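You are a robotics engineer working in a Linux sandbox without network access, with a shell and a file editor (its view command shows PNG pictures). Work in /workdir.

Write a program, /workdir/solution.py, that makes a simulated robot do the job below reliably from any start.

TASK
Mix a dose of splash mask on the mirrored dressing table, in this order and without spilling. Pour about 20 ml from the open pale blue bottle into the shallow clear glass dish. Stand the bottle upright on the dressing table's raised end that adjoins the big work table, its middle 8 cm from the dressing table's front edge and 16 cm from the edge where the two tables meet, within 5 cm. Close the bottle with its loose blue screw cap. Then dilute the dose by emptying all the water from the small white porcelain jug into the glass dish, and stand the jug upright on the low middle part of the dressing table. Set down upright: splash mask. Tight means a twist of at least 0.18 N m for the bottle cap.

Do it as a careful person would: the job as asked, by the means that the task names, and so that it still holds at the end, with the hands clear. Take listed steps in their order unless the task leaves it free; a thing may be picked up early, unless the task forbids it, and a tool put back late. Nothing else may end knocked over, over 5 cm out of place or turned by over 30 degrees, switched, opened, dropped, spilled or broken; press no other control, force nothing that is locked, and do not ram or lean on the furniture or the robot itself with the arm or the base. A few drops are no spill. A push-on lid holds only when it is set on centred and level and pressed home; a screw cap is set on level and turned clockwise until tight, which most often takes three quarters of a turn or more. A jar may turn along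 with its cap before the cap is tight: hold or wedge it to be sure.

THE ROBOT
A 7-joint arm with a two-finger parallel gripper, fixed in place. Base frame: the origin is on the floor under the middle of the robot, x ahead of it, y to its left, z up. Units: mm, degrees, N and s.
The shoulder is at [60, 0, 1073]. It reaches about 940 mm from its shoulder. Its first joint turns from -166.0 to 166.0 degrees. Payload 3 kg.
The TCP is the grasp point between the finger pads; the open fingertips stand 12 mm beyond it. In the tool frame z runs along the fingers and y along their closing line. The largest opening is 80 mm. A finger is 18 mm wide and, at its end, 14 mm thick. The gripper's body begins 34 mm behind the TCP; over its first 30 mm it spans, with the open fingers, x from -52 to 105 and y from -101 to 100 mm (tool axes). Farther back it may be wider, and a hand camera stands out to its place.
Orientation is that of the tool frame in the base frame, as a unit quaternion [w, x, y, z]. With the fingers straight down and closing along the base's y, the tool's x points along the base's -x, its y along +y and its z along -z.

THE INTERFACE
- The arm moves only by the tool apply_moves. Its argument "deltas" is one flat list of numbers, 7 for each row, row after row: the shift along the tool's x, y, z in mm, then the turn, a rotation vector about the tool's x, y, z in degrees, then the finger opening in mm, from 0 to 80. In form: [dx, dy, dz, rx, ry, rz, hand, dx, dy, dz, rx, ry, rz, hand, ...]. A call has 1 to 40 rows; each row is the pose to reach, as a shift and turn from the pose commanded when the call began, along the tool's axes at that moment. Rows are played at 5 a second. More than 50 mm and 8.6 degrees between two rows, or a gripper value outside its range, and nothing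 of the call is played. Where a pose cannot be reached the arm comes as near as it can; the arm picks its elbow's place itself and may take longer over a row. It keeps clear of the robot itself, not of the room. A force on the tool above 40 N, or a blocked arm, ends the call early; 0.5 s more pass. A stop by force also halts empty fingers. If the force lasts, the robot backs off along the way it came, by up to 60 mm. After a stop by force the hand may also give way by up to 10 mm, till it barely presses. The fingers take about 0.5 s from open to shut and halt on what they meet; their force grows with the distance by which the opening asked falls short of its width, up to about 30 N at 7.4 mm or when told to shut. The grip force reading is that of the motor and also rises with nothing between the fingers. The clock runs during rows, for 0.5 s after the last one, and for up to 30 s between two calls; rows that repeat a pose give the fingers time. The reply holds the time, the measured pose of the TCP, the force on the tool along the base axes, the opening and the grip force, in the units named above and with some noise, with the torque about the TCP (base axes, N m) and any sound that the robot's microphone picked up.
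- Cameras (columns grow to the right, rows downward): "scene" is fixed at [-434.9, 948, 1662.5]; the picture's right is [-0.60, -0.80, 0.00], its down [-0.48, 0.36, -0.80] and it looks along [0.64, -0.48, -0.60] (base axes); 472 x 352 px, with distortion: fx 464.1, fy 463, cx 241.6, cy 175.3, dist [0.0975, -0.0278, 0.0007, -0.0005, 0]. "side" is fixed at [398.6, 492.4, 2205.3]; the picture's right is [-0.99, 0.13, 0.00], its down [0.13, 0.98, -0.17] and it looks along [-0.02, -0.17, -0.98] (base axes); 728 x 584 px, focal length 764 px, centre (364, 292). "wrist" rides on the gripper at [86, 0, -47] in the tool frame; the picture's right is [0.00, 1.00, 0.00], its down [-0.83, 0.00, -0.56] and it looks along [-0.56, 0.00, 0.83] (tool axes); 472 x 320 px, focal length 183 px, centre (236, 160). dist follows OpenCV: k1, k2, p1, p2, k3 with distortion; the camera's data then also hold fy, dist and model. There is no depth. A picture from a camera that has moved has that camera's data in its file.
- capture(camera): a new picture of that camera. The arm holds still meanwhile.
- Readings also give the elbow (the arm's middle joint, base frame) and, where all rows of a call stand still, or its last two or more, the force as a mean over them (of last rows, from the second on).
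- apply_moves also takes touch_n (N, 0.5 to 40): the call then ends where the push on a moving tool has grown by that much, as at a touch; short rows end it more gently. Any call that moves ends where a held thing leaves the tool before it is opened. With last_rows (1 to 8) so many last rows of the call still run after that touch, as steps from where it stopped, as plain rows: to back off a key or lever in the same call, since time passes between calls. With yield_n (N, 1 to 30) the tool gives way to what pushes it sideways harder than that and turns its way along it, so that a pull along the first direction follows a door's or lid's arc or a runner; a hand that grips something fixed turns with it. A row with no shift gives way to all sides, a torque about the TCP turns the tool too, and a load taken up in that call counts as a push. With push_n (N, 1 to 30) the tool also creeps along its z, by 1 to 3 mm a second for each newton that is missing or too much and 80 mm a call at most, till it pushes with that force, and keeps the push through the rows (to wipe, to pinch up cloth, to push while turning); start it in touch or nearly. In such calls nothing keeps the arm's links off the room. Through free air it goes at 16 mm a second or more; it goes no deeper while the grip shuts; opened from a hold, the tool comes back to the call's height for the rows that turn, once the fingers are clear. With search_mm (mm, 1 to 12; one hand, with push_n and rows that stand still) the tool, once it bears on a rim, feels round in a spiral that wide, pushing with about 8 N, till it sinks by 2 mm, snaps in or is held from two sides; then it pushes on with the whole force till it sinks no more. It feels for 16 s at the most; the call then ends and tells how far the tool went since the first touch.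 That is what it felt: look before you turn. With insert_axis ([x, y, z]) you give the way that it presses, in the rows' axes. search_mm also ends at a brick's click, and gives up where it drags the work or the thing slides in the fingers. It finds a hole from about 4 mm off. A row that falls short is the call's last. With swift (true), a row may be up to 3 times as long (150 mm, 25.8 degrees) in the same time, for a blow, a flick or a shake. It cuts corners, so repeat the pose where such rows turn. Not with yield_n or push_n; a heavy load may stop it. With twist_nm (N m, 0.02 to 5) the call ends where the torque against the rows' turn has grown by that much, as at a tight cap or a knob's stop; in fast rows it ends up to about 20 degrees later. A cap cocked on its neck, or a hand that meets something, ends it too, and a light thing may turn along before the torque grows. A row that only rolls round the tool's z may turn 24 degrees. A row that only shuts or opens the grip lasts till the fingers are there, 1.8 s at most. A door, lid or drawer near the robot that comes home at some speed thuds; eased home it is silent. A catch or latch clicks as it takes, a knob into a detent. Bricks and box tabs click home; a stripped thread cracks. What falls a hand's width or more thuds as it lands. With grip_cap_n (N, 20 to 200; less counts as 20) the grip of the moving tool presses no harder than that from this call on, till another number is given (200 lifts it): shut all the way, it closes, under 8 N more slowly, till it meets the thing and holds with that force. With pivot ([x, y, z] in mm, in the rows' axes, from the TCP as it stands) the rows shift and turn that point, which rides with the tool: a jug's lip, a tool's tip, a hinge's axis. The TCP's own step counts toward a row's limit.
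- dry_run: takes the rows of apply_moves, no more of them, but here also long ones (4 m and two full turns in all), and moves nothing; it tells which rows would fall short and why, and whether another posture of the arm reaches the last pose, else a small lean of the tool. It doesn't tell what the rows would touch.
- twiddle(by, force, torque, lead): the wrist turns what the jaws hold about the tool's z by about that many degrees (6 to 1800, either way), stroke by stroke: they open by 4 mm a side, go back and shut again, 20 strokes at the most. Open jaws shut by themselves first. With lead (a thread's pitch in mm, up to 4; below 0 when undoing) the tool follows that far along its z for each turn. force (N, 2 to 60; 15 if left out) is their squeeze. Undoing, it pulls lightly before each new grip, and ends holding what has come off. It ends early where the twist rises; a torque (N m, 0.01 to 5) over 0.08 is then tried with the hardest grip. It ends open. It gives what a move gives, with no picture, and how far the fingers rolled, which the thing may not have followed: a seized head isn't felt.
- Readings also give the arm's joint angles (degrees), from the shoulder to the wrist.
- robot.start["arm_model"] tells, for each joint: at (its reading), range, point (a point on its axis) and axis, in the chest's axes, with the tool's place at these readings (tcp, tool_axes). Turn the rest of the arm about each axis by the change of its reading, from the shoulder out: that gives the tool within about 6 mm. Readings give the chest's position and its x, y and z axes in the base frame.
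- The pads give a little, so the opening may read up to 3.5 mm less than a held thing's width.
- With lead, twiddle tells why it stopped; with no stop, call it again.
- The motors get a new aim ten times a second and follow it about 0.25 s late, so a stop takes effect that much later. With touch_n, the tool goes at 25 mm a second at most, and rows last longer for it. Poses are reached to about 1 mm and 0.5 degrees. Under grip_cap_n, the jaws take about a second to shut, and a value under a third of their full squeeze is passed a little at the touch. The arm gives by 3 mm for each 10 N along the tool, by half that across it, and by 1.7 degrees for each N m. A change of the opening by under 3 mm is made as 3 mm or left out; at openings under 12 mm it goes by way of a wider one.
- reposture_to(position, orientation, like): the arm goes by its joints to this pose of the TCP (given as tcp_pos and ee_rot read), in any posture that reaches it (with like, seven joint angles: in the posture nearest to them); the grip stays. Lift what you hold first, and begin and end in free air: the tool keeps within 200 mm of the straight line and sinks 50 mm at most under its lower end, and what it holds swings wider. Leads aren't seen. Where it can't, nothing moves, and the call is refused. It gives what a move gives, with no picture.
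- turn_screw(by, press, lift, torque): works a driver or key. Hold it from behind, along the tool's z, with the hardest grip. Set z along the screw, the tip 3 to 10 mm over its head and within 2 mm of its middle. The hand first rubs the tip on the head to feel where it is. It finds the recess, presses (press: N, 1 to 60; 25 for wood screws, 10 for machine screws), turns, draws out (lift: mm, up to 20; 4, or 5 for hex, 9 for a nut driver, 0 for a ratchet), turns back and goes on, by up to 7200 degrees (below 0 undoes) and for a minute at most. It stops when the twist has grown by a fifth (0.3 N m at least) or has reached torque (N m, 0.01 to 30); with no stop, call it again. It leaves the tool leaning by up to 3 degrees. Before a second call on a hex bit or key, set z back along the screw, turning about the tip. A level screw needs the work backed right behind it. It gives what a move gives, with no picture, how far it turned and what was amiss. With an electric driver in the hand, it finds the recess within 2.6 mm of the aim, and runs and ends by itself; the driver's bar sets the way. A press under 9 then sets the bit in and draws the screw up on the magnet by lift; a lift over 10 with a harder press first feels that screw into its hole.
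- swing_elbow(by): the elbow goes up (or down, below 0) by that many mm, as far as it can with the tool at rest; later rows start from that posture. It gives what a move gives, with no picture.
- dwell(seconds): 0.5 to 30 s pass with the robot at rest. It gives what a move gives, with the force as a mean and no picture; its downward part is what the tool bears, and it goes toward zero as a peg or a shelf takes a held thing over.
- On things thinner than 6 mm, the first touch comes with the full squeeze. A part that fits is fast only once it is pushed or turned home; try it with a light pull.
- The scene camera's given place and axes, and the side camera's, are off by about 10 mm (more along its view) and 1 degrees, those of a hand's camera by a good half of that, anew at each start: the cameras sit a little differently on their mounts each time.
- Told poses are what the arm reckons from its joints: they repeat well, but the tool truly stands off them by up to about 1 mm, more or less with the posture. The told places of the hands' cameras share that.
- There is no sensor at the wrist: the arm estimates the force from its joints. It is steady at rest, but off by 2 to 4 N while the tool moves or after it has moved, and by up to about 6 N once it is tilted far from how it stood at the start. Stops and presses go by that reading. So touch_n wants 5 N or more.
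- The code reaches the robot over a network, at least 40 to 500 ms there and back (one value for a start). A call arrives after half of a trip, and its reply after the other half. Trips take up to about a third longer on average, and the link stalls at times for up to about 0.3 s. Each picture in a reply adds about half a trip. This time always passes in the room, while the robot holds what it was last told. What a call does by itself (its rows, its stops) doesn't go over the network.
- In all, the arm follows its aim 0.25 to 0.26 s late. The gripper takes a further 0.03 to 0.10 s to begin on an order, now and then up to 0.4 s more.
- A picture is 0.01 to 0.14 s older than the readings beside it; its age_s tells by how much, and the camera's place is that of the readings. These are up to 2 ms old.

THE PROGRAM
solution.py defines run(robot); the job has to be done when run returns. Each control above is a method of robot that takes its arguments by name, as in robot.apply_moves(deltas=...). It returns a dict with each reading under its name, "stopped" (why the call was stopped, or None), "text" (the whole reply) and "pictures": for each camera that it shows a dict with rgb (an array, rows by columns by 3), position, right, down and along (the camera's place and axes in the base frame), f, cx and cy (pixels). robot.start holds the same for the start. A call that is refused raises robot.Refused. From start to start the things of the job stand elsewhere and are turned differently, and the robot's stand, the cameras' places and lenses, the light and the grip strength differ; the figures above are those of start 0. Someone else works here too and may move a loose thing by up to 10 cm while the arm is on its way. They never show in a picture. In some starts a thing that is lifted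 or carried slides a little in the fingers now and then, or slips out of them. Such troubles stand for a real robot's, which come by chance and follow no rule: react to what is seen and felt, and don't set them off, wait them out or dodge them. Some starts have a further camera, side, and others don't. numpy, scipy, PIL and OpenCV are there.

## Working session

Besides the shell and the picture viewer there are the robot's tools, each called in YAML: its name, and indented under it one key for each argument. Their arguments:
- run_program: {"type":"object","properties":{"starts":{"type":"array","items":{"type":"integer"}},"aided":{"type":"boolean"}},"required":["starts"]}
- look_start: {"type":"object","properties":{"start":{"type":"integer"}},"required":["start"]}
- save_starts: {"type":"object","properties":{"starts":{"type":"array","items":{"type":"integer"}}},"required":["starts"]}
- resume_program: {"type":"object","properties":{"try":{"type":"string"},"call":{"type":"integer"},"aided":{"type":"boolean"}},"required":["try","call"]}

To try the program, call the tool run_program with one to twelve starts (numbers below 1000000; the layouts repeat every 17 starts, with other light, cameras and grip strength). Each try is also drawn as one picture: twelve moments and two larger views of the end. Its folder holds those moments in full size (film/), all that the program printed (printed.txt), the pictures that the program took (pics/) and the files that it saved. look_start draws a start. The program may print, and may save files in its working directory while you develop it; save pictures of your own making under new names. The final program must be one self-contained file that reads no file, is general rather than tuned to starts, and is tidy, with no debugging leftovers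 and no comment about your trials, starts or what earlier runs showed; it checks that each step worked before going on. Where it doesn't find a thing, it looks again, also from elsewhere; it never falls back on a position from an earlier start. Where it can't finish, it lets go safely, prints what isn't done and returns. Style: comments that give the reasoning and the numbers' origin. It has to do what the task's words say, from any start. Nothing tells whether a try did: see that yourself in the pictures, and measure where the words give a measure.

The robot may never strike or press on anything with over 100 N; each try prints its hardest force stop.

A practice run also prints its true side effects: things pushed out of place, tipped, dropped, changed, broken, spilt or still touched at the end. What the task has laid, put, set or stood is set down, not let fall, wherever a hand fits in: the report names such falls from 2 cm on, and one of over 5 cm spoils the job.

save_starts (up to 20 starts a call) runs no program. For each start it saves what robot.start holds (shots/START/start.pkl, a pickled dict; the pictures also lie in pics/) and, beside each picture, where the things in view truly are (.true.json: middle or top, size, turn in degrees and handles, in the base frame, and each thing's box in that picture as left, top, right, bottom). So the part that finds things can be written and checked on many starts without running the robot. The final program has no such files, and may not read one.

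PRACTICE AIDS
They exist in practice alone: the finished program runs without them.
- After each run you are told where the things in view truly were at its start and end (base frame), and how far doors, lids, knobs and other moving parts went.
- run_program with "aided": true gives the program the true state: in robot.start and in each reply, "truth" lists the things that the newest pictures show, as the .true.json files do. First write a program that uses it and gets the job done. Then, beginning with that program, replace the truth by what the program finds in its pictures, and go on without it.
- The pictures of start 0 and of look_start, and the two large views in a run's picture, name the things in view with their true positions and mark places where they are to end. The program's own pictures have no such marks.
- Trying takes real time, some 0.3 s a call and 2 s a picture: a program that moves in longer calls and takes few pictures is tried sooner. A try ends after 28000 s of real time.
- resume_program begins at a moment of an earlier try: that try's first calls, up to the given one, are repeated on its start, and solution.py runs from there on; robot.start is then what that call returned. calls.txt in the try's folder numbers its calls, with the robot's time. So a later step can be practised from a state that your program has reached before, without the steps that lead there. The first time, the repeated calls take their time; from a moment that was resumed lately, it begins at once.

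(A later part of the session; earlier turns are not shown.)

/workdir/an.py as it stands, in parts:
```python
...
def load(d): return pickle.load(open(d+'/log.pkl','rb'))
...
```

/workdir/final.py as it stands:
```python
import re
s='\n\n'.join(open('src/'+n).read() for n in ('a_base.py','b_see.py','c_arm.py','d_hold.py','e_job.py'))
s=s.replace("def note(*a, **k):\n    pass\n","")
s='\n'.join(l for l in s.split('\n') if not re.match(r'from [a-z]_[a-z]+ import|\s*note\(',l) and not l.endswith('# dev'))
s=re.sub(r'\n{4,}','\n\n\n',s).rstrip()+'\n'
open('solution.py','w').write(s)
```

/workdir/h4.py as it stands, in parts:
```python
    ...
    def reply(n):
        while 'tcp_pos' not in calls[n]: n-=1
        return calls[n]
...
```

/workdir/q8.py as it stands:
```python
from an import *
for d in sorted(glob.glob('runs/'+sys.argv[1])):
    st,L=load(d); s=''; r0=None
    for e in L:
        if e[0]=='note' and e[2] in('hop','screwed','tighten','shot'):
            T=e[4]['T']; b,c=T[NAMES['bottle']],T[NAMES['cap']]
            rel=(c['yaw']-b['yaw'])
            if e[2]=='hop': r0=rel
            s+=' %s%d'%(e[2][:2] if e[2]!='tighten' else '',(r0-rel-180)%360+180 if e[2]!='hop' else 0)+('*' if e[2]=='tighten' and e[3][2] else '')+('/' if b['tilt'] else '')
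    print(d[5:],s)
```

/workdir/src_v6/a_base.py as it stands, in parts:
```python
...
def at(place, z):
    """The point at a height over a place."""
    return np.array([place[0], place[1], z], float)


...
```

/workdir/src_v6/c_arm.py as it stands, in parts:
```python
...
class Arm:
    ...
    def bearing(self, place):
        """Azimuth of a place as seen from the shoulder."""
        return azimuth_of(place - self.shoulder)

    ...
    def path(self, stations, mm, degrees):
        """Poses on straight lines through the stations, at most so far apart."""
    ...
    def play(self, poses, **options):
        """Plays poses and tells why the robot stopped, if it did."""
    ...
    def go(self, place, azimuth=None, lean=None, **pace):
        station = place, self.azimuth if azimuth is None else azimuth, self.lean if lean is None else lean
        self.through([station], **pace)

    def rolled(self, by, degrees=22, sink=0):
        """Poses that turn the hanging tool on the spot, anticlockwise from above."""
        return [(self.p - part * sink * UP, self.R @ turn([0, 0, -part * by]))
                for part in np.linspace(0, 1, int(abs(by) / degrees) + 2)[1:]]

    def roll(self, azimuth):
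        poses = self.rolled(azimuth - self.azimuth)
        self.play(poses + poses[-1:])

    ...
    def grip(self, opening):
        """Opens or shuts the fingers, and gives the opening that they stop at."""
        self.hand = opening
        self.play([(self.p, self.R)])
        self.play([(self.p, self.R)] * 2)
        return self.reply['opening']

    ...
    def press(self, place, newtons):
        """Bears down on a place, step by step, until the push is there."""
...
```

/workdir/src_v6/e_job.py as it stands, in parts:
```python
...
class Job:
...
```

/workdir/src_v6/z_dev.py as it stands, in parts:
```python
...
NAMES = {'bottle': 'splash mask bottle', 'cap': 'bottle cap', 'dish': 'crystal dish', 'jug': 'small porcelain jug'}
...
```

resume_program:
  try: "041_start3010"
  call: 114
  aided: true

```text
start 3010: the program ran to its end; ended at 426 s after 138 calls; force stops 0; side effects: none; picture: runs/044_start3010/film.png
truly, at the start (base frame, mm): splash mask bottle middle [379.0, 663.0, 867.0], turned -135.0 degrees; crystal dish middle [367.0, 544.0, 770.0], turned -62.0 degrees; dressing table book end top [247.0, 672.0, 800.0], turned -135.0 degrees; small porcelain jug middle [650.0, 233.0, 795.0], turned -114.0 degrees; dressing table top top [629.0, 446.0, 754.0], turned -135.0 degrees; bottle cap middle [205.0, 700.0, 815.0], turned -135.0 degrees; jar lid middle [352.0, 731.0, 829.0], turned -45.0 degrees; small glass jar middle [352.0, 731.0, 816.0], turned -45.0 degrees; bamboo stirrer middle [57.0, 778.0, 803.0], turned 48.0 degrees
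truly, at the end (base frame, mm): splash mask bottle middle [271.0, 645.0, 867.0], turned 16.0 degrees; crystal dish middle [367.0, 544.0, 770.0], turned -62.0 degrees; dressing table book end top [247.0, 672.0, 800.0], turned -135.0 degrees; small porcelain jug middle [650.0, 233.0, 795.0], turned -114.0 degrees; dressing table top top [629.0, 446.0, 754.0], turned -135.0 degrees; bottle cap middle [271.0, 645.0, 932.0], turned -31.0 degrees; jar lid middle [352.0, 731.0, 829.0], turned -45.0 degrees; small glass jar middle [352.0, 731.0, 816.0], turned -45.0 degrees; book cover middle [423.0, 832.0, 886.0], turned to -0.0 degrees (shut 0.0, open 175.0); black hardback book middle [422.0, 832.0, 878.0], turned -135.0 degrees; green hardback book middle [412.0, 841.0, 852.0], turned -135.0 degrees; jar lid middle [159.0, 852.0, 839.0], turned -45.0 degrees; gold bead bracelet middle [520.0, 694.0, 839.0], turned -95.0 degrees; beige paperback book middle [412.0, 842.0, 825.0], turned -135.0 degrees; clay mask jar middle [159.0, 852.0, 821.0], turned -45.0 degrees; white paperback book middle [406.0, 840.0, 809.0], turned -134.0 degrees
truly, parts that move: dressing table top left drawer slides from 0 (shut) to 273 (open) mm: 0 at the start, 0 to 0 on the way, 0 at the end; dressing table top right drawer slides from 0 (shut) to 273 (open) mm: 0 at the start, 0 to 0 on the way, 0 at the end; floss case lid turns from 0 (shut) to 115 (open) degrees: -0 at the start, -0 to -0 on the way, -0 at the end; book cover turns from 0 (shut) to 175 (open) degrees: -0 at the start, -0 to -0 on the way, -0 at the end
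slide 19 49
 opening 23.7
done
```

```bash
cd /workdir && python q8.py 044_start3010; python q8.py 043_start3010; python - <<'E'
from an import *
for d in ('runs/043_start3010','runs/044_start3010'):
    st,L=load(d); on=False; T=[]
    for e in L:
        if e[0]=='call': last=e[4]
        if e[0]=='note' and e[2]=='tighten': T.append((last['force'][2], last['ft_torque'][2]))
    T=np.array(T); print(d, T[:,0].round(0), T[:,1].round(2), T[8:].mean(0))
E
```

```text
044_start3010  ho0 sc229/ sc336 339 341 344 346 349 349 349 350 351 350 351 350 351 350 350 350 350 351 351 351 351 351 sh350
043_start3010  ho0 sc238 sc336 339 342 345 347 349 349 349 349 350 350 349 350 349 350 350 350 350 350 350 350 350 350 sh351
runs/043_start3010 [33. 36. 35. 34. 36. 37. 38. 37. 39. 38. 38. 38. 38. 37. 38. 38. 36. 37. 36. 40. 37. 38.] [ 0.  -0.   0.   0.1  0.2  0.2  0.1  0.1  0.1  0.   0.1  0.1  0.2  0.1  0.1 -0.   0.1  0.1  0.1  0.1  0.2  0.1] [37.7  0.1]
runs/044_start3010 [32. 35. 36. 36. 38. 37. 35. 36. 38. 39. 37. 40. 37. 37. 37. 37. 39. 40. 36. 39. 39. 36.] [ 0.1  0.   0.   0.1  0.2  0.1  0.2  0.1  0.1  0.2  0.1  0.2  0.2  0.1  0.1  0.1 -0.   0.1  0.1  0.1  0.2  0.1] [37.9  0.1]
```

```bash
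cd /workdir && cp final_v2.py solution.py; cat src/x_comp.py src/x_tip.py src/x_step.py; for f in q1 q2 q3 q4 q5 q6 q7; do echo "## $f"; head -c 900 $f.py; done; ls runs | sed 's/_start.*//' | uniq -c | tr '\n' ' '
```

```text
def DEV(robot):
    job = Job(robot); arm = job.arm
    arm.hand = 45; arm.play([(arm.p, arm.R)])
    arm.play([(arm.p + 20 * UP, arm.R), (arm.p + 40 * UP, arm.R)] + [(arm.p + 45 * UP, arm.R)] * 3); arm.p, arm.R = arm.measured()
    az0 = arm.bearing(arm.p) + 100; out = []
    def T(n): return SPY.T[NAMES[n]]
    def rel(): return (T('cap')['yaw'] - T('bottle')['yaw'] + 180) % 360 - 180
    for F, mode in ((38, 'tight'), (26, 'alt'), (0, 'alt'), (13, 'alt')):
        c = np.array(T('cap')['centre']); arm.hand = 45
        arm.play(arm.path([(at(c, 975), arm.azimuth, 0)], 20, 8)); arm.roll(az0)
        arm.grip(15); arm.play(arm.path([(at(c, 963), az0, 0)], 4, 8))
        if F:
            for _ in range(12):
                arm.play([(arm.p, arm.R)] * 3); push = arm.reply['force'][2]
                if push > F - 1.2: break
                arm.play([(arm.p - max(1.1, min(7, 0.42 * (F - push))) * UP, arm.R)])
        if mode == 'tight':
            print(arm.play(arm.rolled(-90, 3)), rel())
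        else:
            D = []
            for k in range(120):
                sign = 1 - 2 * (k % 2); y0 = T('bottle')['yaw']
                s = arm.play([(arm.p, arm.R @ turn([0, 0, 4 * sign]))]); r = arm.reply
                lag = Rotation.from_matrix(arm.measured()[1].T @ arm.R).as_rotvec(degrees=True)
                D.append([r['ft_torque'][2], lag[2], *r['force'], T('bottle')['yaw'] - y0])
                if s: print('stop', s[:60]); break
            D = np.array(D)
            print(F, D.mean(0).round(2), 'half diff', ((D[2::2].mean(0) - D[3::2].mean(0)) / 2).round(3), 'sd', D[2::2].std(0).round(2), rel())
            arm.play([(arm.p, arm.R @ turn([0, 0, 4]))]); W = []
            for k in range(8):
                r = arm.reply; W.append((r['ft_torque'][2], Rotation.from_matrix(arm.measured()[1].T @ arm.R).as_rotvec(degrees=True)[2]))
                arm.reply = robot.dwell(seconds=0.5 + k)
            print(np.array(W).T.round(2))
        arm.play(arm.path([(at(arm.p, 975), arm.azimuth, 0)], 4, 8))
np.set_printoptions(suppress=True, linewidth=200)

def DEV(robot):
    job = Job(robot); arm = job.arm
    arm.hand = 45; arm.play([(arm.p, arm.R)])
    arm.play([(arm.p + 20 * UP, arm.R), (arm.p + 40 * UP, arm.R)] + [(arm.p + 45 * UP, arm.R)] * 3); arm.p, arm.R = arm.measured()
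    az0 = arm.bearing(arm.p) + 130; out = []
    def T(n): return SPY.T[NAMES[n]]
    def rel(): return (T('cap')['yaw'] - T('bottle')['yaw'] + 180) % 360 - 180
    for F, opening in ((0, 19), (18, 19), (28, 19), (37.5, 19), (0, 19), (37.5, 21.5), (37.5, 15)):
        c = np.array(T('cap')['centre']); arm.hand = 45
        arm.play(arm.path([(at(c, 975), arm.azimuth, 0)], 20, 8)); arm.roll(az0 + 10); arm.roll(az0)
        arm.grip(opening); arm.play(arm.path([(at(c, 963), az0, 0)], 4, 8))
        if F:
            for _ in range(12):
                arm.play([(arm.p, arm.R)] * 3); push = arm.reply['force'][2]
                if push > F - 1.2: break
                arm.play([(arm.p - max(1.1, min(7, 0.42 * (F - push))) * UP, arm.R)])
        D = []; y0 = T('cap')['yaw']
        for k in range(30):
            s = arm.play([(arm.p, arm.R @ turn([0, 0, 3]))]); r = arm.reply
            D.append([r['ft_torque'][2], *r['force'], r['tcp_pos'][2], rel(), (y0 - T('cap')['yaw']) % 360, T('bottle')['tilt'], arm.measured()[1][2, 0] * 57.3, arm.measured()[1][2, 1] * 57.3])
            if s: print('stop', s[:60]); break
        D = np.array(D); out.append(D)
        print(F, opening, arm.reply['opening'], D[6:].mean(0).round(3), 'rel', D[::4, 5], 'turned', D[-1, 6], np.array(T('cap')['centre']) - c)
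        arm.play(arm.path([(at(arm.p, 975), arm.azimuth, 0)], 4, 8))
    pickle.dump(out, open('out.pkl', 'wb'))
np.set_printoptions(suppress=True, linewidth=200)

def DEV(robot):
    job = Job(robot); arm = job.arm; arm.hand = 0
    arm.R = hanging(arm.azimuth); p0 = arm.p.copy()
    out = []
    def to(d, n=1):
        arm.play([(p0 + d, arm.R)] * n); p, R = arm.measured(); out.append(np.r_[d, p - p0 - d, arm.reply['joint angles']])
    for ax in np.eye(3):
        for k in list(range(1, 9)) + list(range(7, -1, -1)): to(ax * 0.3 * k)
    for k in range(6):
        to(np.array([0, 0, 6.])); to(np.array([0, 0, 0.]))
    for k in range(4):
        to(np.array([0, 0, 0.]), 5)
    pickle.dump(out, open('out.pkl', 'wb'))
## q1
import pickle,sys,numpy as np
from data import *
from mont import mont
L=pickle.load(open('runs/005_start4/log.pkl','rb'))
P=[r['pictures']['wrist'] for r in L if r.get('pictures') and 'wrist' in r['pictures']]
print(len(P))
mont([P[i]['rgb'] for i in (1,2,3,4,5,16,32,34,36,38,39)]+[[r['pictures']['scene']['rgb'] for r in L if r.get('pictures') and 'scene' in r['pictures']][0][:320]],3,'v/a.png')
## q2
import pickle,sys,numpy as np
from data import *
from mont import mont
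L=pickle.load(open('runs/005_start4/log.pkl','rb'))
P=[r['pictures']['wrist'] for r in L if r.get('pictures') and 'wrist' in r['pictures']]
M=pickle.load(open('mounts.pkl','rb')); print(M.keys())
from e_cal import Calibration
ims=[]
for i in (28,32,33,34,35,36,37,38):
    v=View(P[i]).place(np.zeros(6))
    g=np.arange(-50,50,.5)
    t,s=v.sample(plane(632+g,94+g,763))
    ims.append(np.vstack([np.clip((t[...,0]-4)*150,0,255),np.clip(128-t[...,1]*800,0,255),np.clip(128-t[...,2]*800,0,255)]).astype(np.uint8))
mont(ims,8,'v/a.png')
## q3
from an import *
d,a,b=sys.argv[1],int(sys.argv[2]),int(sys.argv[3])
st,L=load('runs/'+d); ctx=[e[4] for e in L if e[0]=='note'][0]
for e in L:
    if e[0]=='call' and a<=e[1]<=b and 'tcp_pos' in e[4] and ('touch_n' in e[3] or 'push_n' in e[3] or len(sys.argv)>4):
        r=e[4]; T=r['truth']
        print(e[1],r['tcp_pos'],[(T[NAMES[k]]['centre'],T[NAMES[k]]['yaw'],T[NAMES[k]]['tilt']) for k in ('bottle','cap') if NAMES[k] in T])
## q4
from an import *
from mont import mont
np.set_printoptions(precision=2)
ims=[]
for d in ('020_start0','020_start4'):
    st,L=load('runs/'+d); N=[e for e in L if e[0]=='note']
    print(d,[e[4]['mount'] for e in N if e[2]=='fine'])
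    for e in N:
        if e[2]=='fine' and e[3][0]!='dish':
            th={'bottle':BOTTLE,'cap':CAP,'jug':JUG}[e[3][0]]; ctx=e[4]
            V=views_of(L,range(e[1]-4,e[1]+1),ctx); tp=true_place(ctx['T'],th.name,ctx)
            x,s=climb(lambda x: ring_score(V,x,th.radius),at(e[3][1],th.top),1)
            y,s2=climb(lambda x: ring_score(V,x[:3],x[3]),[*x,th.radius],.5)
            print(th.name,'err',(x-at(tp,th.top)),'%.2f'%s,'free r',y[:3]-at(tp,th.top),y[3].round(2),'%.2f'%s2,[ (climb(lambda q: ring_score([v],at(q,x[2]),th.radius),x[:2],.5)[0]-x[:2]) for v in V])
            if th is BOTTLE and e[1]>80:
                for v in V:
                    ## q5
from an import *
np.set_printoptions(precision=2)
for d in ('020_start0',):
    st,L=load('runs/'+d); last=None
    for e in L:
        if e[0]!='call': continue
        r=e[4]
        if 'tcp_pos' in r: last=r
        if 'picture' in r and 20<e[1]<100:
            w,*x=last['ee_rot']; R=Rotation.from_quat(x+[w]).as_matrix(); v=View(r['picture'])
            if e[1]==22: print({k:x for k,x in r['picture'].items() if k!='rgb'}, r['text'])
            C=np.array([[0,1,0],[-.83,0,-.56],[-.56,0,.83]]).T; C/=np.linalg.norm(C,axis=0)
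            print(e[1],R.T@(v.p-last['tcp_pos']),Rotation.from_matrix(R.T@v.R@C.T).as_rotvec(degrees=True), v.p-last['tcp_pos']-R@[86,0,-47])
## q6
from an import *
np.set_printoptions(suppress=True,precision=2,linewidth=220)
st,L=load('runs/022_start4')
ctx=dict(axes=np.eye(3),origin=np.zeros(3))
az=[];F=[];j=[]
for e in L:
    if e[0]=='call' and 'tcp_pos' in e[4]:
        p,R=pose(e[4],ctx); az.append(azimuth_of(R[:,1])); F.append(e[4]['force'][2]); j.append(e[4]['joint angles'])
az=np.degrees(np.unwrap(np.radians(az)))
d=np.diff(az)
runs=[];k=0
while k<len(d):
    if abs(d[k]+3)<0.8:
        m=k
        while m<len(d) and abs(d[m]+3)<0.8: m+=1
        if m-k>20: runs.append((k,m))
        k=m
    else: k+=1
for k,m in runs:
    lag=az[k:m+1]-az[runs[0][0]]+3*np.arange(m-k+1)
    lag=(lag+180)%360-180
    print('F %.0f'%np.mean(F[k+2:m]),m-k,'mean %.3f'%lag[7:].mean(),lag)
## q7
from an import *
st,L=load('runs/020_start4'); ctx=[e[4] for e in L if e[0]=='note'][-1]
print(ctx['origin'],azimuth_of(ctx['axes'][:,0]))
for n,t in ctx['T'].items(): print(n,ctx['axes'].T@(np.array(t['centre'])-ctx['origin']),t['size'])
      1 003       1 004       1 005       1 006       1 007       1 008       1 009       1 010       1 011       1 012       1 013       1 014       1 015       1 016       9 017       9 018       1 019       2 020       1 021       1 022       1 023       1 024       1 025       1 026       6 027       6 028       2 029       6 030       2 031       4 032       6 033      12 034       4 035       4 036       4 037       9 038       8 039       2 040      12 041       1 042       1 043       1 044 
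```

```bash
cd /workdir && for d in runs/02[1-6]_*; do echo "## $d"; head -c 2200 $d/printed.txt; done
```

```text
## runs/021_start0
## runs/022_start4
0 19 18.9 [  0.16    0.196  -0.029   0.712 962.842 -64.      0.      0.      0.147   0.227] rel [-64. -64. -64. -64. -64. -64. -64. -64.] turned 0.0 [0. 0. 0.]
18 19 19.1 [  0.223   0.379  -0.167  17.979 958.971 -66.792  54.458   0.      0.098  -0.174] rel [-64. -67. -67. -66. -67. -67. -67. -67.] turned 88.0 [2. 0. 0.]
28 19 19.1 [  0.242   0.517  -0.35   28.304 958.975 -72.875  53.542   0.     -0.003  -0.507] rel [-67. -71. -73. -73. -73. -73. -73. -73.] turned 87.0 [3. 0. 0.]
37.5 19 19.1 [  0.28    0.146  -0.238  37.192 958.8   -76.917  49.708   0.     -0.277  -0.708] rel [-73. -75. -76. -77. -77. -78. -77. -77.] turned 81.0 [4. 2. 0.]
0 19 18.9 [  0.1     0.667  -0.196   0.6   962.713 -78.      0.      0.      0.135   0.301] rel [-78. -78. -78. -78. -78. -78. -78. -78.] turned 0.0 [0. 0. 0.]
37.5 21.5 21.0 [  0.374   0.096  -0.742  37.233 958.796 -77.708  47.042   0.     -0.174  -0.589] rel [-78. -77. -78. -78. -77. -78. -78. -78.] turned 77.0 [4. 2. 0.]
37.5 15 15.1 [  0.251  -0.492  -0.95   37.392 959.042 -77.875  54.833   0.     -0.071  -0.529] rel [-78. -78. -78. -78. -78. -78. -78. -78.] turned 89.0 [4. 0. 0.]
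## runs/023_start4
0 1 [  0.092  -0.041   0.529   0.1     0.933 816.433]
0 -1 [  0.083  -0.203   0.579  -0.121   0.679 816.104]
stop stopped in row 1: the force on the tool passed its limit at 
solution.py:898: RuntimeWarning: Mean of empty slice.
  print(F, sign, D[6:].mean(0).round(3))
numpy/_core/_methods.py:136: RuntimeWarning: invalid value encountered in divide
  ret = um.true_divide(
30 1 [nan nan nan nan nan nan]
stop stopped in row 1: the force on the tool passed its limit at 
30 -1 [nan nan nan nan nan nan]
stop stopped in row 1: the force on the tool passed its limit at 
15 1 [  0.121   0.116   0.825  -2.181  14.306 812.2  ]
15 -1 [  0.008  -0.175  -3.171   1.879  13.371 812.342]
0 1 [  0.165   0.025   0.538   0.196   0.983 816.171]
0 -1 [  0.112  -0.056   0.087  -0.238   0.617 816.192]
## runs/024_start4
80 [[ -0.1    0.4    0.     0.    -0.3   -1.5   -5.4   -8.4  -11.2  -14.1  -16.9  -19.5  -22.5 ]
 [  0.03  -0.04  -0.13  -0.03   0.1    0.11   0.33   0.5    0.62   0.8    0.96   1.1    1.22]
 [  0.43   0.43   0.43   0.43   0.43   0.51   0.76   1.08   1.24   1.49   1.81   1.97   2.13]]
100 [[  1.1    1.2    1.1    1.1    0.4   -1.8   -4.6   -7.3   -9.5  -11.8  -14.4  -16.9  -19.6  -22.  ]
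 [  0.16   0.21  -0.01   0.11   0.18   0.07  -0.06  -0.18  -0.27  -0.4   -0.51  -0.63  -0.81  -0.95]
 [  0.3    0.3    0.3    0.3    0.3    0.14  -0.34  -0.51  -0.67  -0.99  -1.24  -1.49  -1.81  -1.97]]
80 [[ -0.9   -0.8   -1.1   -1.    -1.1   -3.4   -6.1   -8.8  -11.3  -14.   -16.7  -19.3  -22.1 ]
 [  0.18   0.12   0.1    0.08   0.02   0.13   0.3    0.44   0.58   0.72   0.87   1.     1.16]
 [  0.18   0.18   0.18   0.18   0.18   0.34   0.67   0.92   1.08   1.24   1.56   1.81   1.97]]
100 [[ -0.3   -0.3   -0.4   -0.3   -1.5   -4.9   -7.6  -10.1  -12.6  -12.2  -15.2  -17.2  -20.   -22.8 ]
 [  0.13   0.13   0.17   0.09  -0.04  -0.2   -0.32  -0.45  -0.46  -0.43  -0.59  -0.66  -0.76  -1.01]
 [  0.23   0.23   0.3    0.23   0.14  -0.18  -0.51  -0.67  -1.08  -1.08  -1.4   -1.72  -1.89  -2.13]]
## runs/025_start4
0 1 [  0.107   0.006   0.46   -0.22    0.98  950.46 ] 0.0 0
0 -1 [  0.133   0.02    0.425  -0.015   0.62  950.36 ] 0.0 0
0 1 [  0.126  -0.022   0.6    -0.02    0.715 950.535] 0.0 0
0 -1 [  0.135  -0.008   0.67   -0.23    0.785 950.225] 0.0 0
36 1 [  0.126   0.158  -3.205  -3.075  34.065 946.495] -7.0 2
36 -1 [ -0.003  -0.091  -0.83    0.725  33.61  946.235] 5.0 0
36 1 [  0.149   0.182  -1.325  -1.51   34.075 946.185] -4.0 1
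36 -1 [  0.077  -0.127   1.215   1.89   33.625 946.33 ] 8.0 1
36 1 [  0.198   0.139  -2.785  -3.58   35.2   946.365] -6.0 2
36 -1 [  0.154  -0.142   0.505   0.67   34.    946.305] 7.0 1
36 1 [  0.174   0.153  -0.115  -2.055  34.42  946.27 ] -5.0 1
36 -1 [  0.085  -0.138   1.485   1.67   33.88  946.3  ] 20.0 1
0 1 [  0.102   0.013   0.43   -0.125   0.605 950.575] 0.0 0
0 -1 [  0.112   0.07    0.635   0.195   0.89  950.28 ] 0.0 0
0 1 [  0.098  -0.015   0.445   0.185   0.495 950.39 ] 0.0 0
0 -1 [  0.103   0.021   0.235   0.01    0.605 950.245] 0.0 0
## runs/026_start4
None -77.0
26 [ 0.12  0.17  0.55 -0.02 25.04  0.  ] half diff [ 0.092  0.256  0.13  -0.264  0.053 -3.059] sd [0.1  0.12 1.   0.51 0.56 0.22] -77.0
[[0.13 0.06 0.05 0.04 0.06 0.05 0.04 0.05]
 [0.51 0.36 0.26 0.26 0.26 0.26 0.26 0.26]]
0 [ 0.13  0.18  0.72 -0.07  0.79  0.  ] half diff [-0.014  0.001  0.006  0.019  0.025  0.   ] sd [0.1  0.13 0.43 0.48 0.47 0.  ] -77.0
[[0.05 0.12 0.1  0.11 0.12 0.11 0.11 0.11]
 [0.16 0.   0.   0.   0.   0.   0.   0.  ]]
13 [ 0.14  0.19  0.51 -0.14 13.05  0.02] half diff [ 0.031  0.144 -0.041 -0.097  0.095 -3.339] sd [0.1  0.13 0.66 0.61 0.62 0.47] -76.0
[[0.29 0.24 0.23 0.22 0.22 0.26 0.23 0.24]
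 [0.36 0.26 0.26 0.26 0.26 0.26 0.26 0.26]]
```

```bash
cd /workdir && grep -l "twist_nm" runs/*/solution.py | tr '\n' ' '; echo; grep -l "turn_screw" runs/*/solution.py | tr '\n' ' '; echo;  grep -l "twiddle" runs/*/solution.py | tr '\n' ' '; echo; for d in $(grep -l "twist_nm\|turn_screw\|twiddle" runs/*/solution.py | head -8); do echo "## $d"; grep -n "twist_nm\|turn_screw\|twiddle" $d | cut -c1-220; head -c 1200 $(dirname $d)/printed.txt; done; sed -n 160,260p runs/041_start3010/calls.txt | cut -c1-60 | grep -n capture
```

```text
runs/011_start4/solution.py 
runs/015_start4/solution.py 

## runs/011_start4/solution.py
90:            r=rel([[0,0,0,0,0,2*k,hand] for k in range(1,13)],twist_nm=tw,**kw); out.append((tw,str(r['stopped'])[11:17] if r['stopped'] else '-',r['ft_torque'][2]))
[(0.05, 'row 2:', 0.05), (0.1, 'row 3:', 0.12), (0.14, 'row 6:', 0.17), (0.18, 'row 4:', 0.16), (0.22, 'row 4:', 0.22), (0.26, '-', -0.09), (0.3, 'row 6:', 0.22)]
[736.1, 236.9, 937.5] F[-1.5, -1.0, 15.2] Tz-0.04 q7 -172.6 None
held [736.0, 237.0, 867.0] 156.0 [736.0, 237.0, 932.0] 172.0 rel 16.0 0
[(0.05, 'row 2:', 0.21), (0.1, 'row 4:', 0.23), (0.14, 'row 11', 0.27), (0.18, '-', 0.09), (0.22, 'row 3:', 0.14), (0.26, '-', 0.15), (0.3, '-', 0.2)]
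[744.1, 236.7, 936.5] F[-0.5, -1.7, 15.2] Tz0.2 q7 -90.9 None
after [744.0, 236.0, 867.0] 74.0 [744.0, 236.0, 932.0] 88.0 rel 14.0 0
short 4.9 [48.5, 41.4, -40.7, 79.7, 27.3, 67.2, -88.9]
[745.7, 236.7, 938.1] F[-1.5, -1.2, 21.7] Tz0.16 q7 -169.6 None
held [745.0, 237.0, 867.0] 74.0 [746.0, 237.0, 932.0] 88.0 rel 14.0 0
[(0.05, 'row 3:', 0.03), (0.1, 'row 2:', 0.19), (0.14, 'row 10', 0.27), (0.18, 'row 3:', 0.07), (0.22, 'row 12', 0.24), (0.26, '-', 0.11), (0.3, '-', 0.13)]
[759.1, 240.5, 928.9] F[0.9, 0.0, 22.8] Tz0.13 q7 -93.0 None
after [759.0, 241.0, 867.0] 7.0 [759.0, 241.0, 932.0] 20.0 rel 13.0 0
short 8.9 [42.3, 41.6, -32.6, 76.2, 22.2, 65.8, -91.0]
[760.4, 241.2, 929.6] F[-3.7, -1.5, 30.3] Tz0.4 q7 -166.6 None
held [760.0, 241.0, 8## runs/015_start4/solution.py
99:    r=a.rec(robot.turn_screw(by=40,press=50,lift=0,torque=1.0)); print(r['text']); a.sync(); st('ts')
held [650.0, 260.0, 867.0] 156.0 [650.0, 260.0, 932.0] 172.0 rel 16.0 0
clock: 242.2
tcp_pos: [639.7, 259.7, 941.7]
ee_rot: [0.043, -0.652, 0.756, -0.041]
force: [1.5, 0.3, -0.7]
mean force: [0.33, 0.12, 3.42]
ft_torque: [0.1, 0.37, 0.11]
opening: 25.0
grasp_force: 21.3
joint angles: [20.5, 20.8, 4.4, 112.2, -7.0, 41.2, -52.0]
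elbow: [235.1, 72.0, 1339.2]
chest position: [-0.0, 0.1, 1073.1]
chest axes: [[1.0, 0.0, 0.0], [0.0, 1.0, 0.0], [0.0, 0.0, 1.0]]
stops so far: 1, the hardest at 40 N
turned: 0.0
stopped: the bit has found no recess
ts [648.0, 258.0, 869.0] 138.0 [641.0, 259.0, 934.0] 154.0 rel 16.0 7
end [656.0, 257.0, 867.0] 138.0 [656.0, 257.0, 932.0] 154.0 rel 16.0 0
45:204 327.6 s capture
47:206 330.0 s capture
49:208 332.5 s capture
52:211 338.3 s capture
54:213 340.7 s capture
56:215 343.1 s capture
59:218 347.3 s capture
66:225 356.8 s capture
68:227 358.8 s capture
71:230 365.6 s capture
79:238 376.7 s capture
81:240 379.1 s capture
83:242 381.6 s capture
86:245 392.4 s capture
88:247 394.5 s capture
92:251 399.2 s capture
94:253 402.0 s capture
96:255 406.0 s capture
98:257 409.4 s capture
100:259 412.2 s capture
```

```bash
cd /workdir && tail -3 runs/043_start3010/calls.txt; cat > src/x_stair.py <<'E'
def DEV(robot):
    job = Job(robot); arm = job.arm
    T = lambda n: SPY.T[NAMES[n]]
    rel = lambda: (T('cap')['yaw'] - T('bottle')['yaw'] + 180) % 360 - 180
    arm.grip(15); az = arm.bearing(arm.p) + 100
    arm.roll(az); arm.go(at(T('cap')['centre'], 975), az, 0)
    th = {0: 0.2, 17: 0.3, 34: 0.4}; res = {F: [] for F in th}; print('rel', rel())
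    try:
        for k in range(90):
            for F in (34, 17, 0):
                c = at(T('cap')['centre'], 0)
                arm.play(arm.path([(at(arm.p, 966), arm.azimuth, 0), (at(c, 966), az, 0), (at(c, 963), az, 0)], 6, 8))
                if F:
                    arm.press(c, F + 1)
                else:
                    arm.play([(arm.p, arm.R)])
                f0 = arm.push
                s = arm.play(arm.rolled(-23.9, 3), twist_nm=round(th[F], 3))
                if s and k < 3: print(s[:110])
                if s and 'force on the tool' in s: continue
                res[F].append((th[F], bool(s), f0, arm.push, arm.reply['ft_torque'][2]))
                th[F] = max(0.02, th[F] + (0.02 if s else -0.02))
    finally:
        for F, r in res.items():
            r = np.array(r, float)[6:]
            print(F, len(r), r.mean(0).round(3), r.std(0).round(3))
        print('rel', rel()); pickle.dump(res, open('out.pkl', 'wb'))
    arm.go(at(arm.p, 1000), mm=8)
E
./mk.sh z_dev.py x_stair.py
```

```text
313 498.8 s apply_moves
314 499.0 s capture
315 500.7 s apply_moves
```

resume_program:
  try: "043_start3010"
  call: 314
  aided: true

```text
start 3010: the program ran to its end; ended at 2634 s after 1640 calls; force stops 0; side effects: none; picture: runs/045_start3010/film.png
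truly, at the start (base frame, mm): splash mask bottle middle [379.0, 663.0, 867.0], turned -135.0 degrees; crystal dish middle [367.0, 544.0, 770.0], turned -62.0 degrees; dressing table book end top [247.0, 672.0, 800.0], turned -135.0 degrees; small porcelain jug middle [650.0, 233.0, 795.0], turned -114.0 degrees; dressing table top top [629.0, 446.0, 754.0], turned -135.0 degrees; bottle cap middle [205.0, 700.0, 815.0], turned -135.0 degrees; jar lid middle [352.0, 731.0, 829.0], turned -45.0 degrees; small glass jar middle [352.0, 731.0, 816.0], turned -45.0 degrees; bamboo stirrer middle [57.0, 778.0, 803.0], turned 48.0 degrees
truly, at the end (base frame, mm): splash mask bottle middle [299.0, 717.0, 867.0], turned 110.0 degrees; crystal dish middle [367.0, 544.0, 770.0], turned -62.0 degrees; dressing table book end top [247.0, 672.0, 800.0], turned -135.0 degrees; small porcelain jug middle [650.0, 233.0, 795.0], turned -114.0 degrees; dressing table top top [629.0, 446.0, 754.0], turned -135.0 degrees; bottle cap middle [299.0, 717.0, 932.0], turned 61.0 degrees; jar lid middle [352.0, 731.0, 829.0], turned -45.0 degrees; small glass jar middle [352.0, 731.0, 816.0], turned -45.0 degrees; book cover middle [423.0, 832.0, 886.0], turned to -0.0 degrees (shut 0.0, open 175.0); black hardback book middle [422.0, 832.0, 878.0], turned -135.0 degrees; green hardback book middle [412.0, 841.0, 852.0], turned -135.0 degrees; beige paperback book middle [412.0, 842.0, 825.0], turned -135.0 degrees; jar lid middle [159.0, 852.0, 839.0], turned -45.0 degrees; white paperback book middle [406.0, 840.0, 809.0], turned -134.0 degrees; clay mask jar middle [159.0, 852.0, 821.0], turned -45.0 degrees; gold bead bracelet middle [520.0, 694.0, 839.0], turned -95.0 degrees
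truly, parts that move: dressing table top left drawer slides from 0 (shut) to 273 (open) mm: 0 at the start, 0 to 0 on the way, 0 at the end; dressing table top right drawer slides from 0 (shut) to 273 (open) mm: 0 at the start, 0 to 0 on the way, 0 at the end; floss case lid turns from 0 (shut) to 115 (open) degrees: -0 at the start, -0 to -0 on the way, -0 at the end; book cover turns from 0 (shut) to 175 (open) degrees: -0 at the start, -0 to -0 on the way, -0 at the end
rel -49.0
0 84 [ 0.063  0.5    1.556  1.085 -0.059] [0.023 0.5   0.79  0.714 0.059]
17 84 [ 0.16   0.488 16.174  8.667 -0.026] [0.033 0.5   0.771 6.878 0.053]
34 84 [3.0800e-01 4.8800e-01 3.3048e+01 1.8371e+01 3.3000e-02] [ 0.026  0.5    0.727 14.447  0.08 ]
rel -49.0
```

```bash
cd /workdir && python final.py && cmp solution.py final_v2.py && echo same
```

```text
same
```

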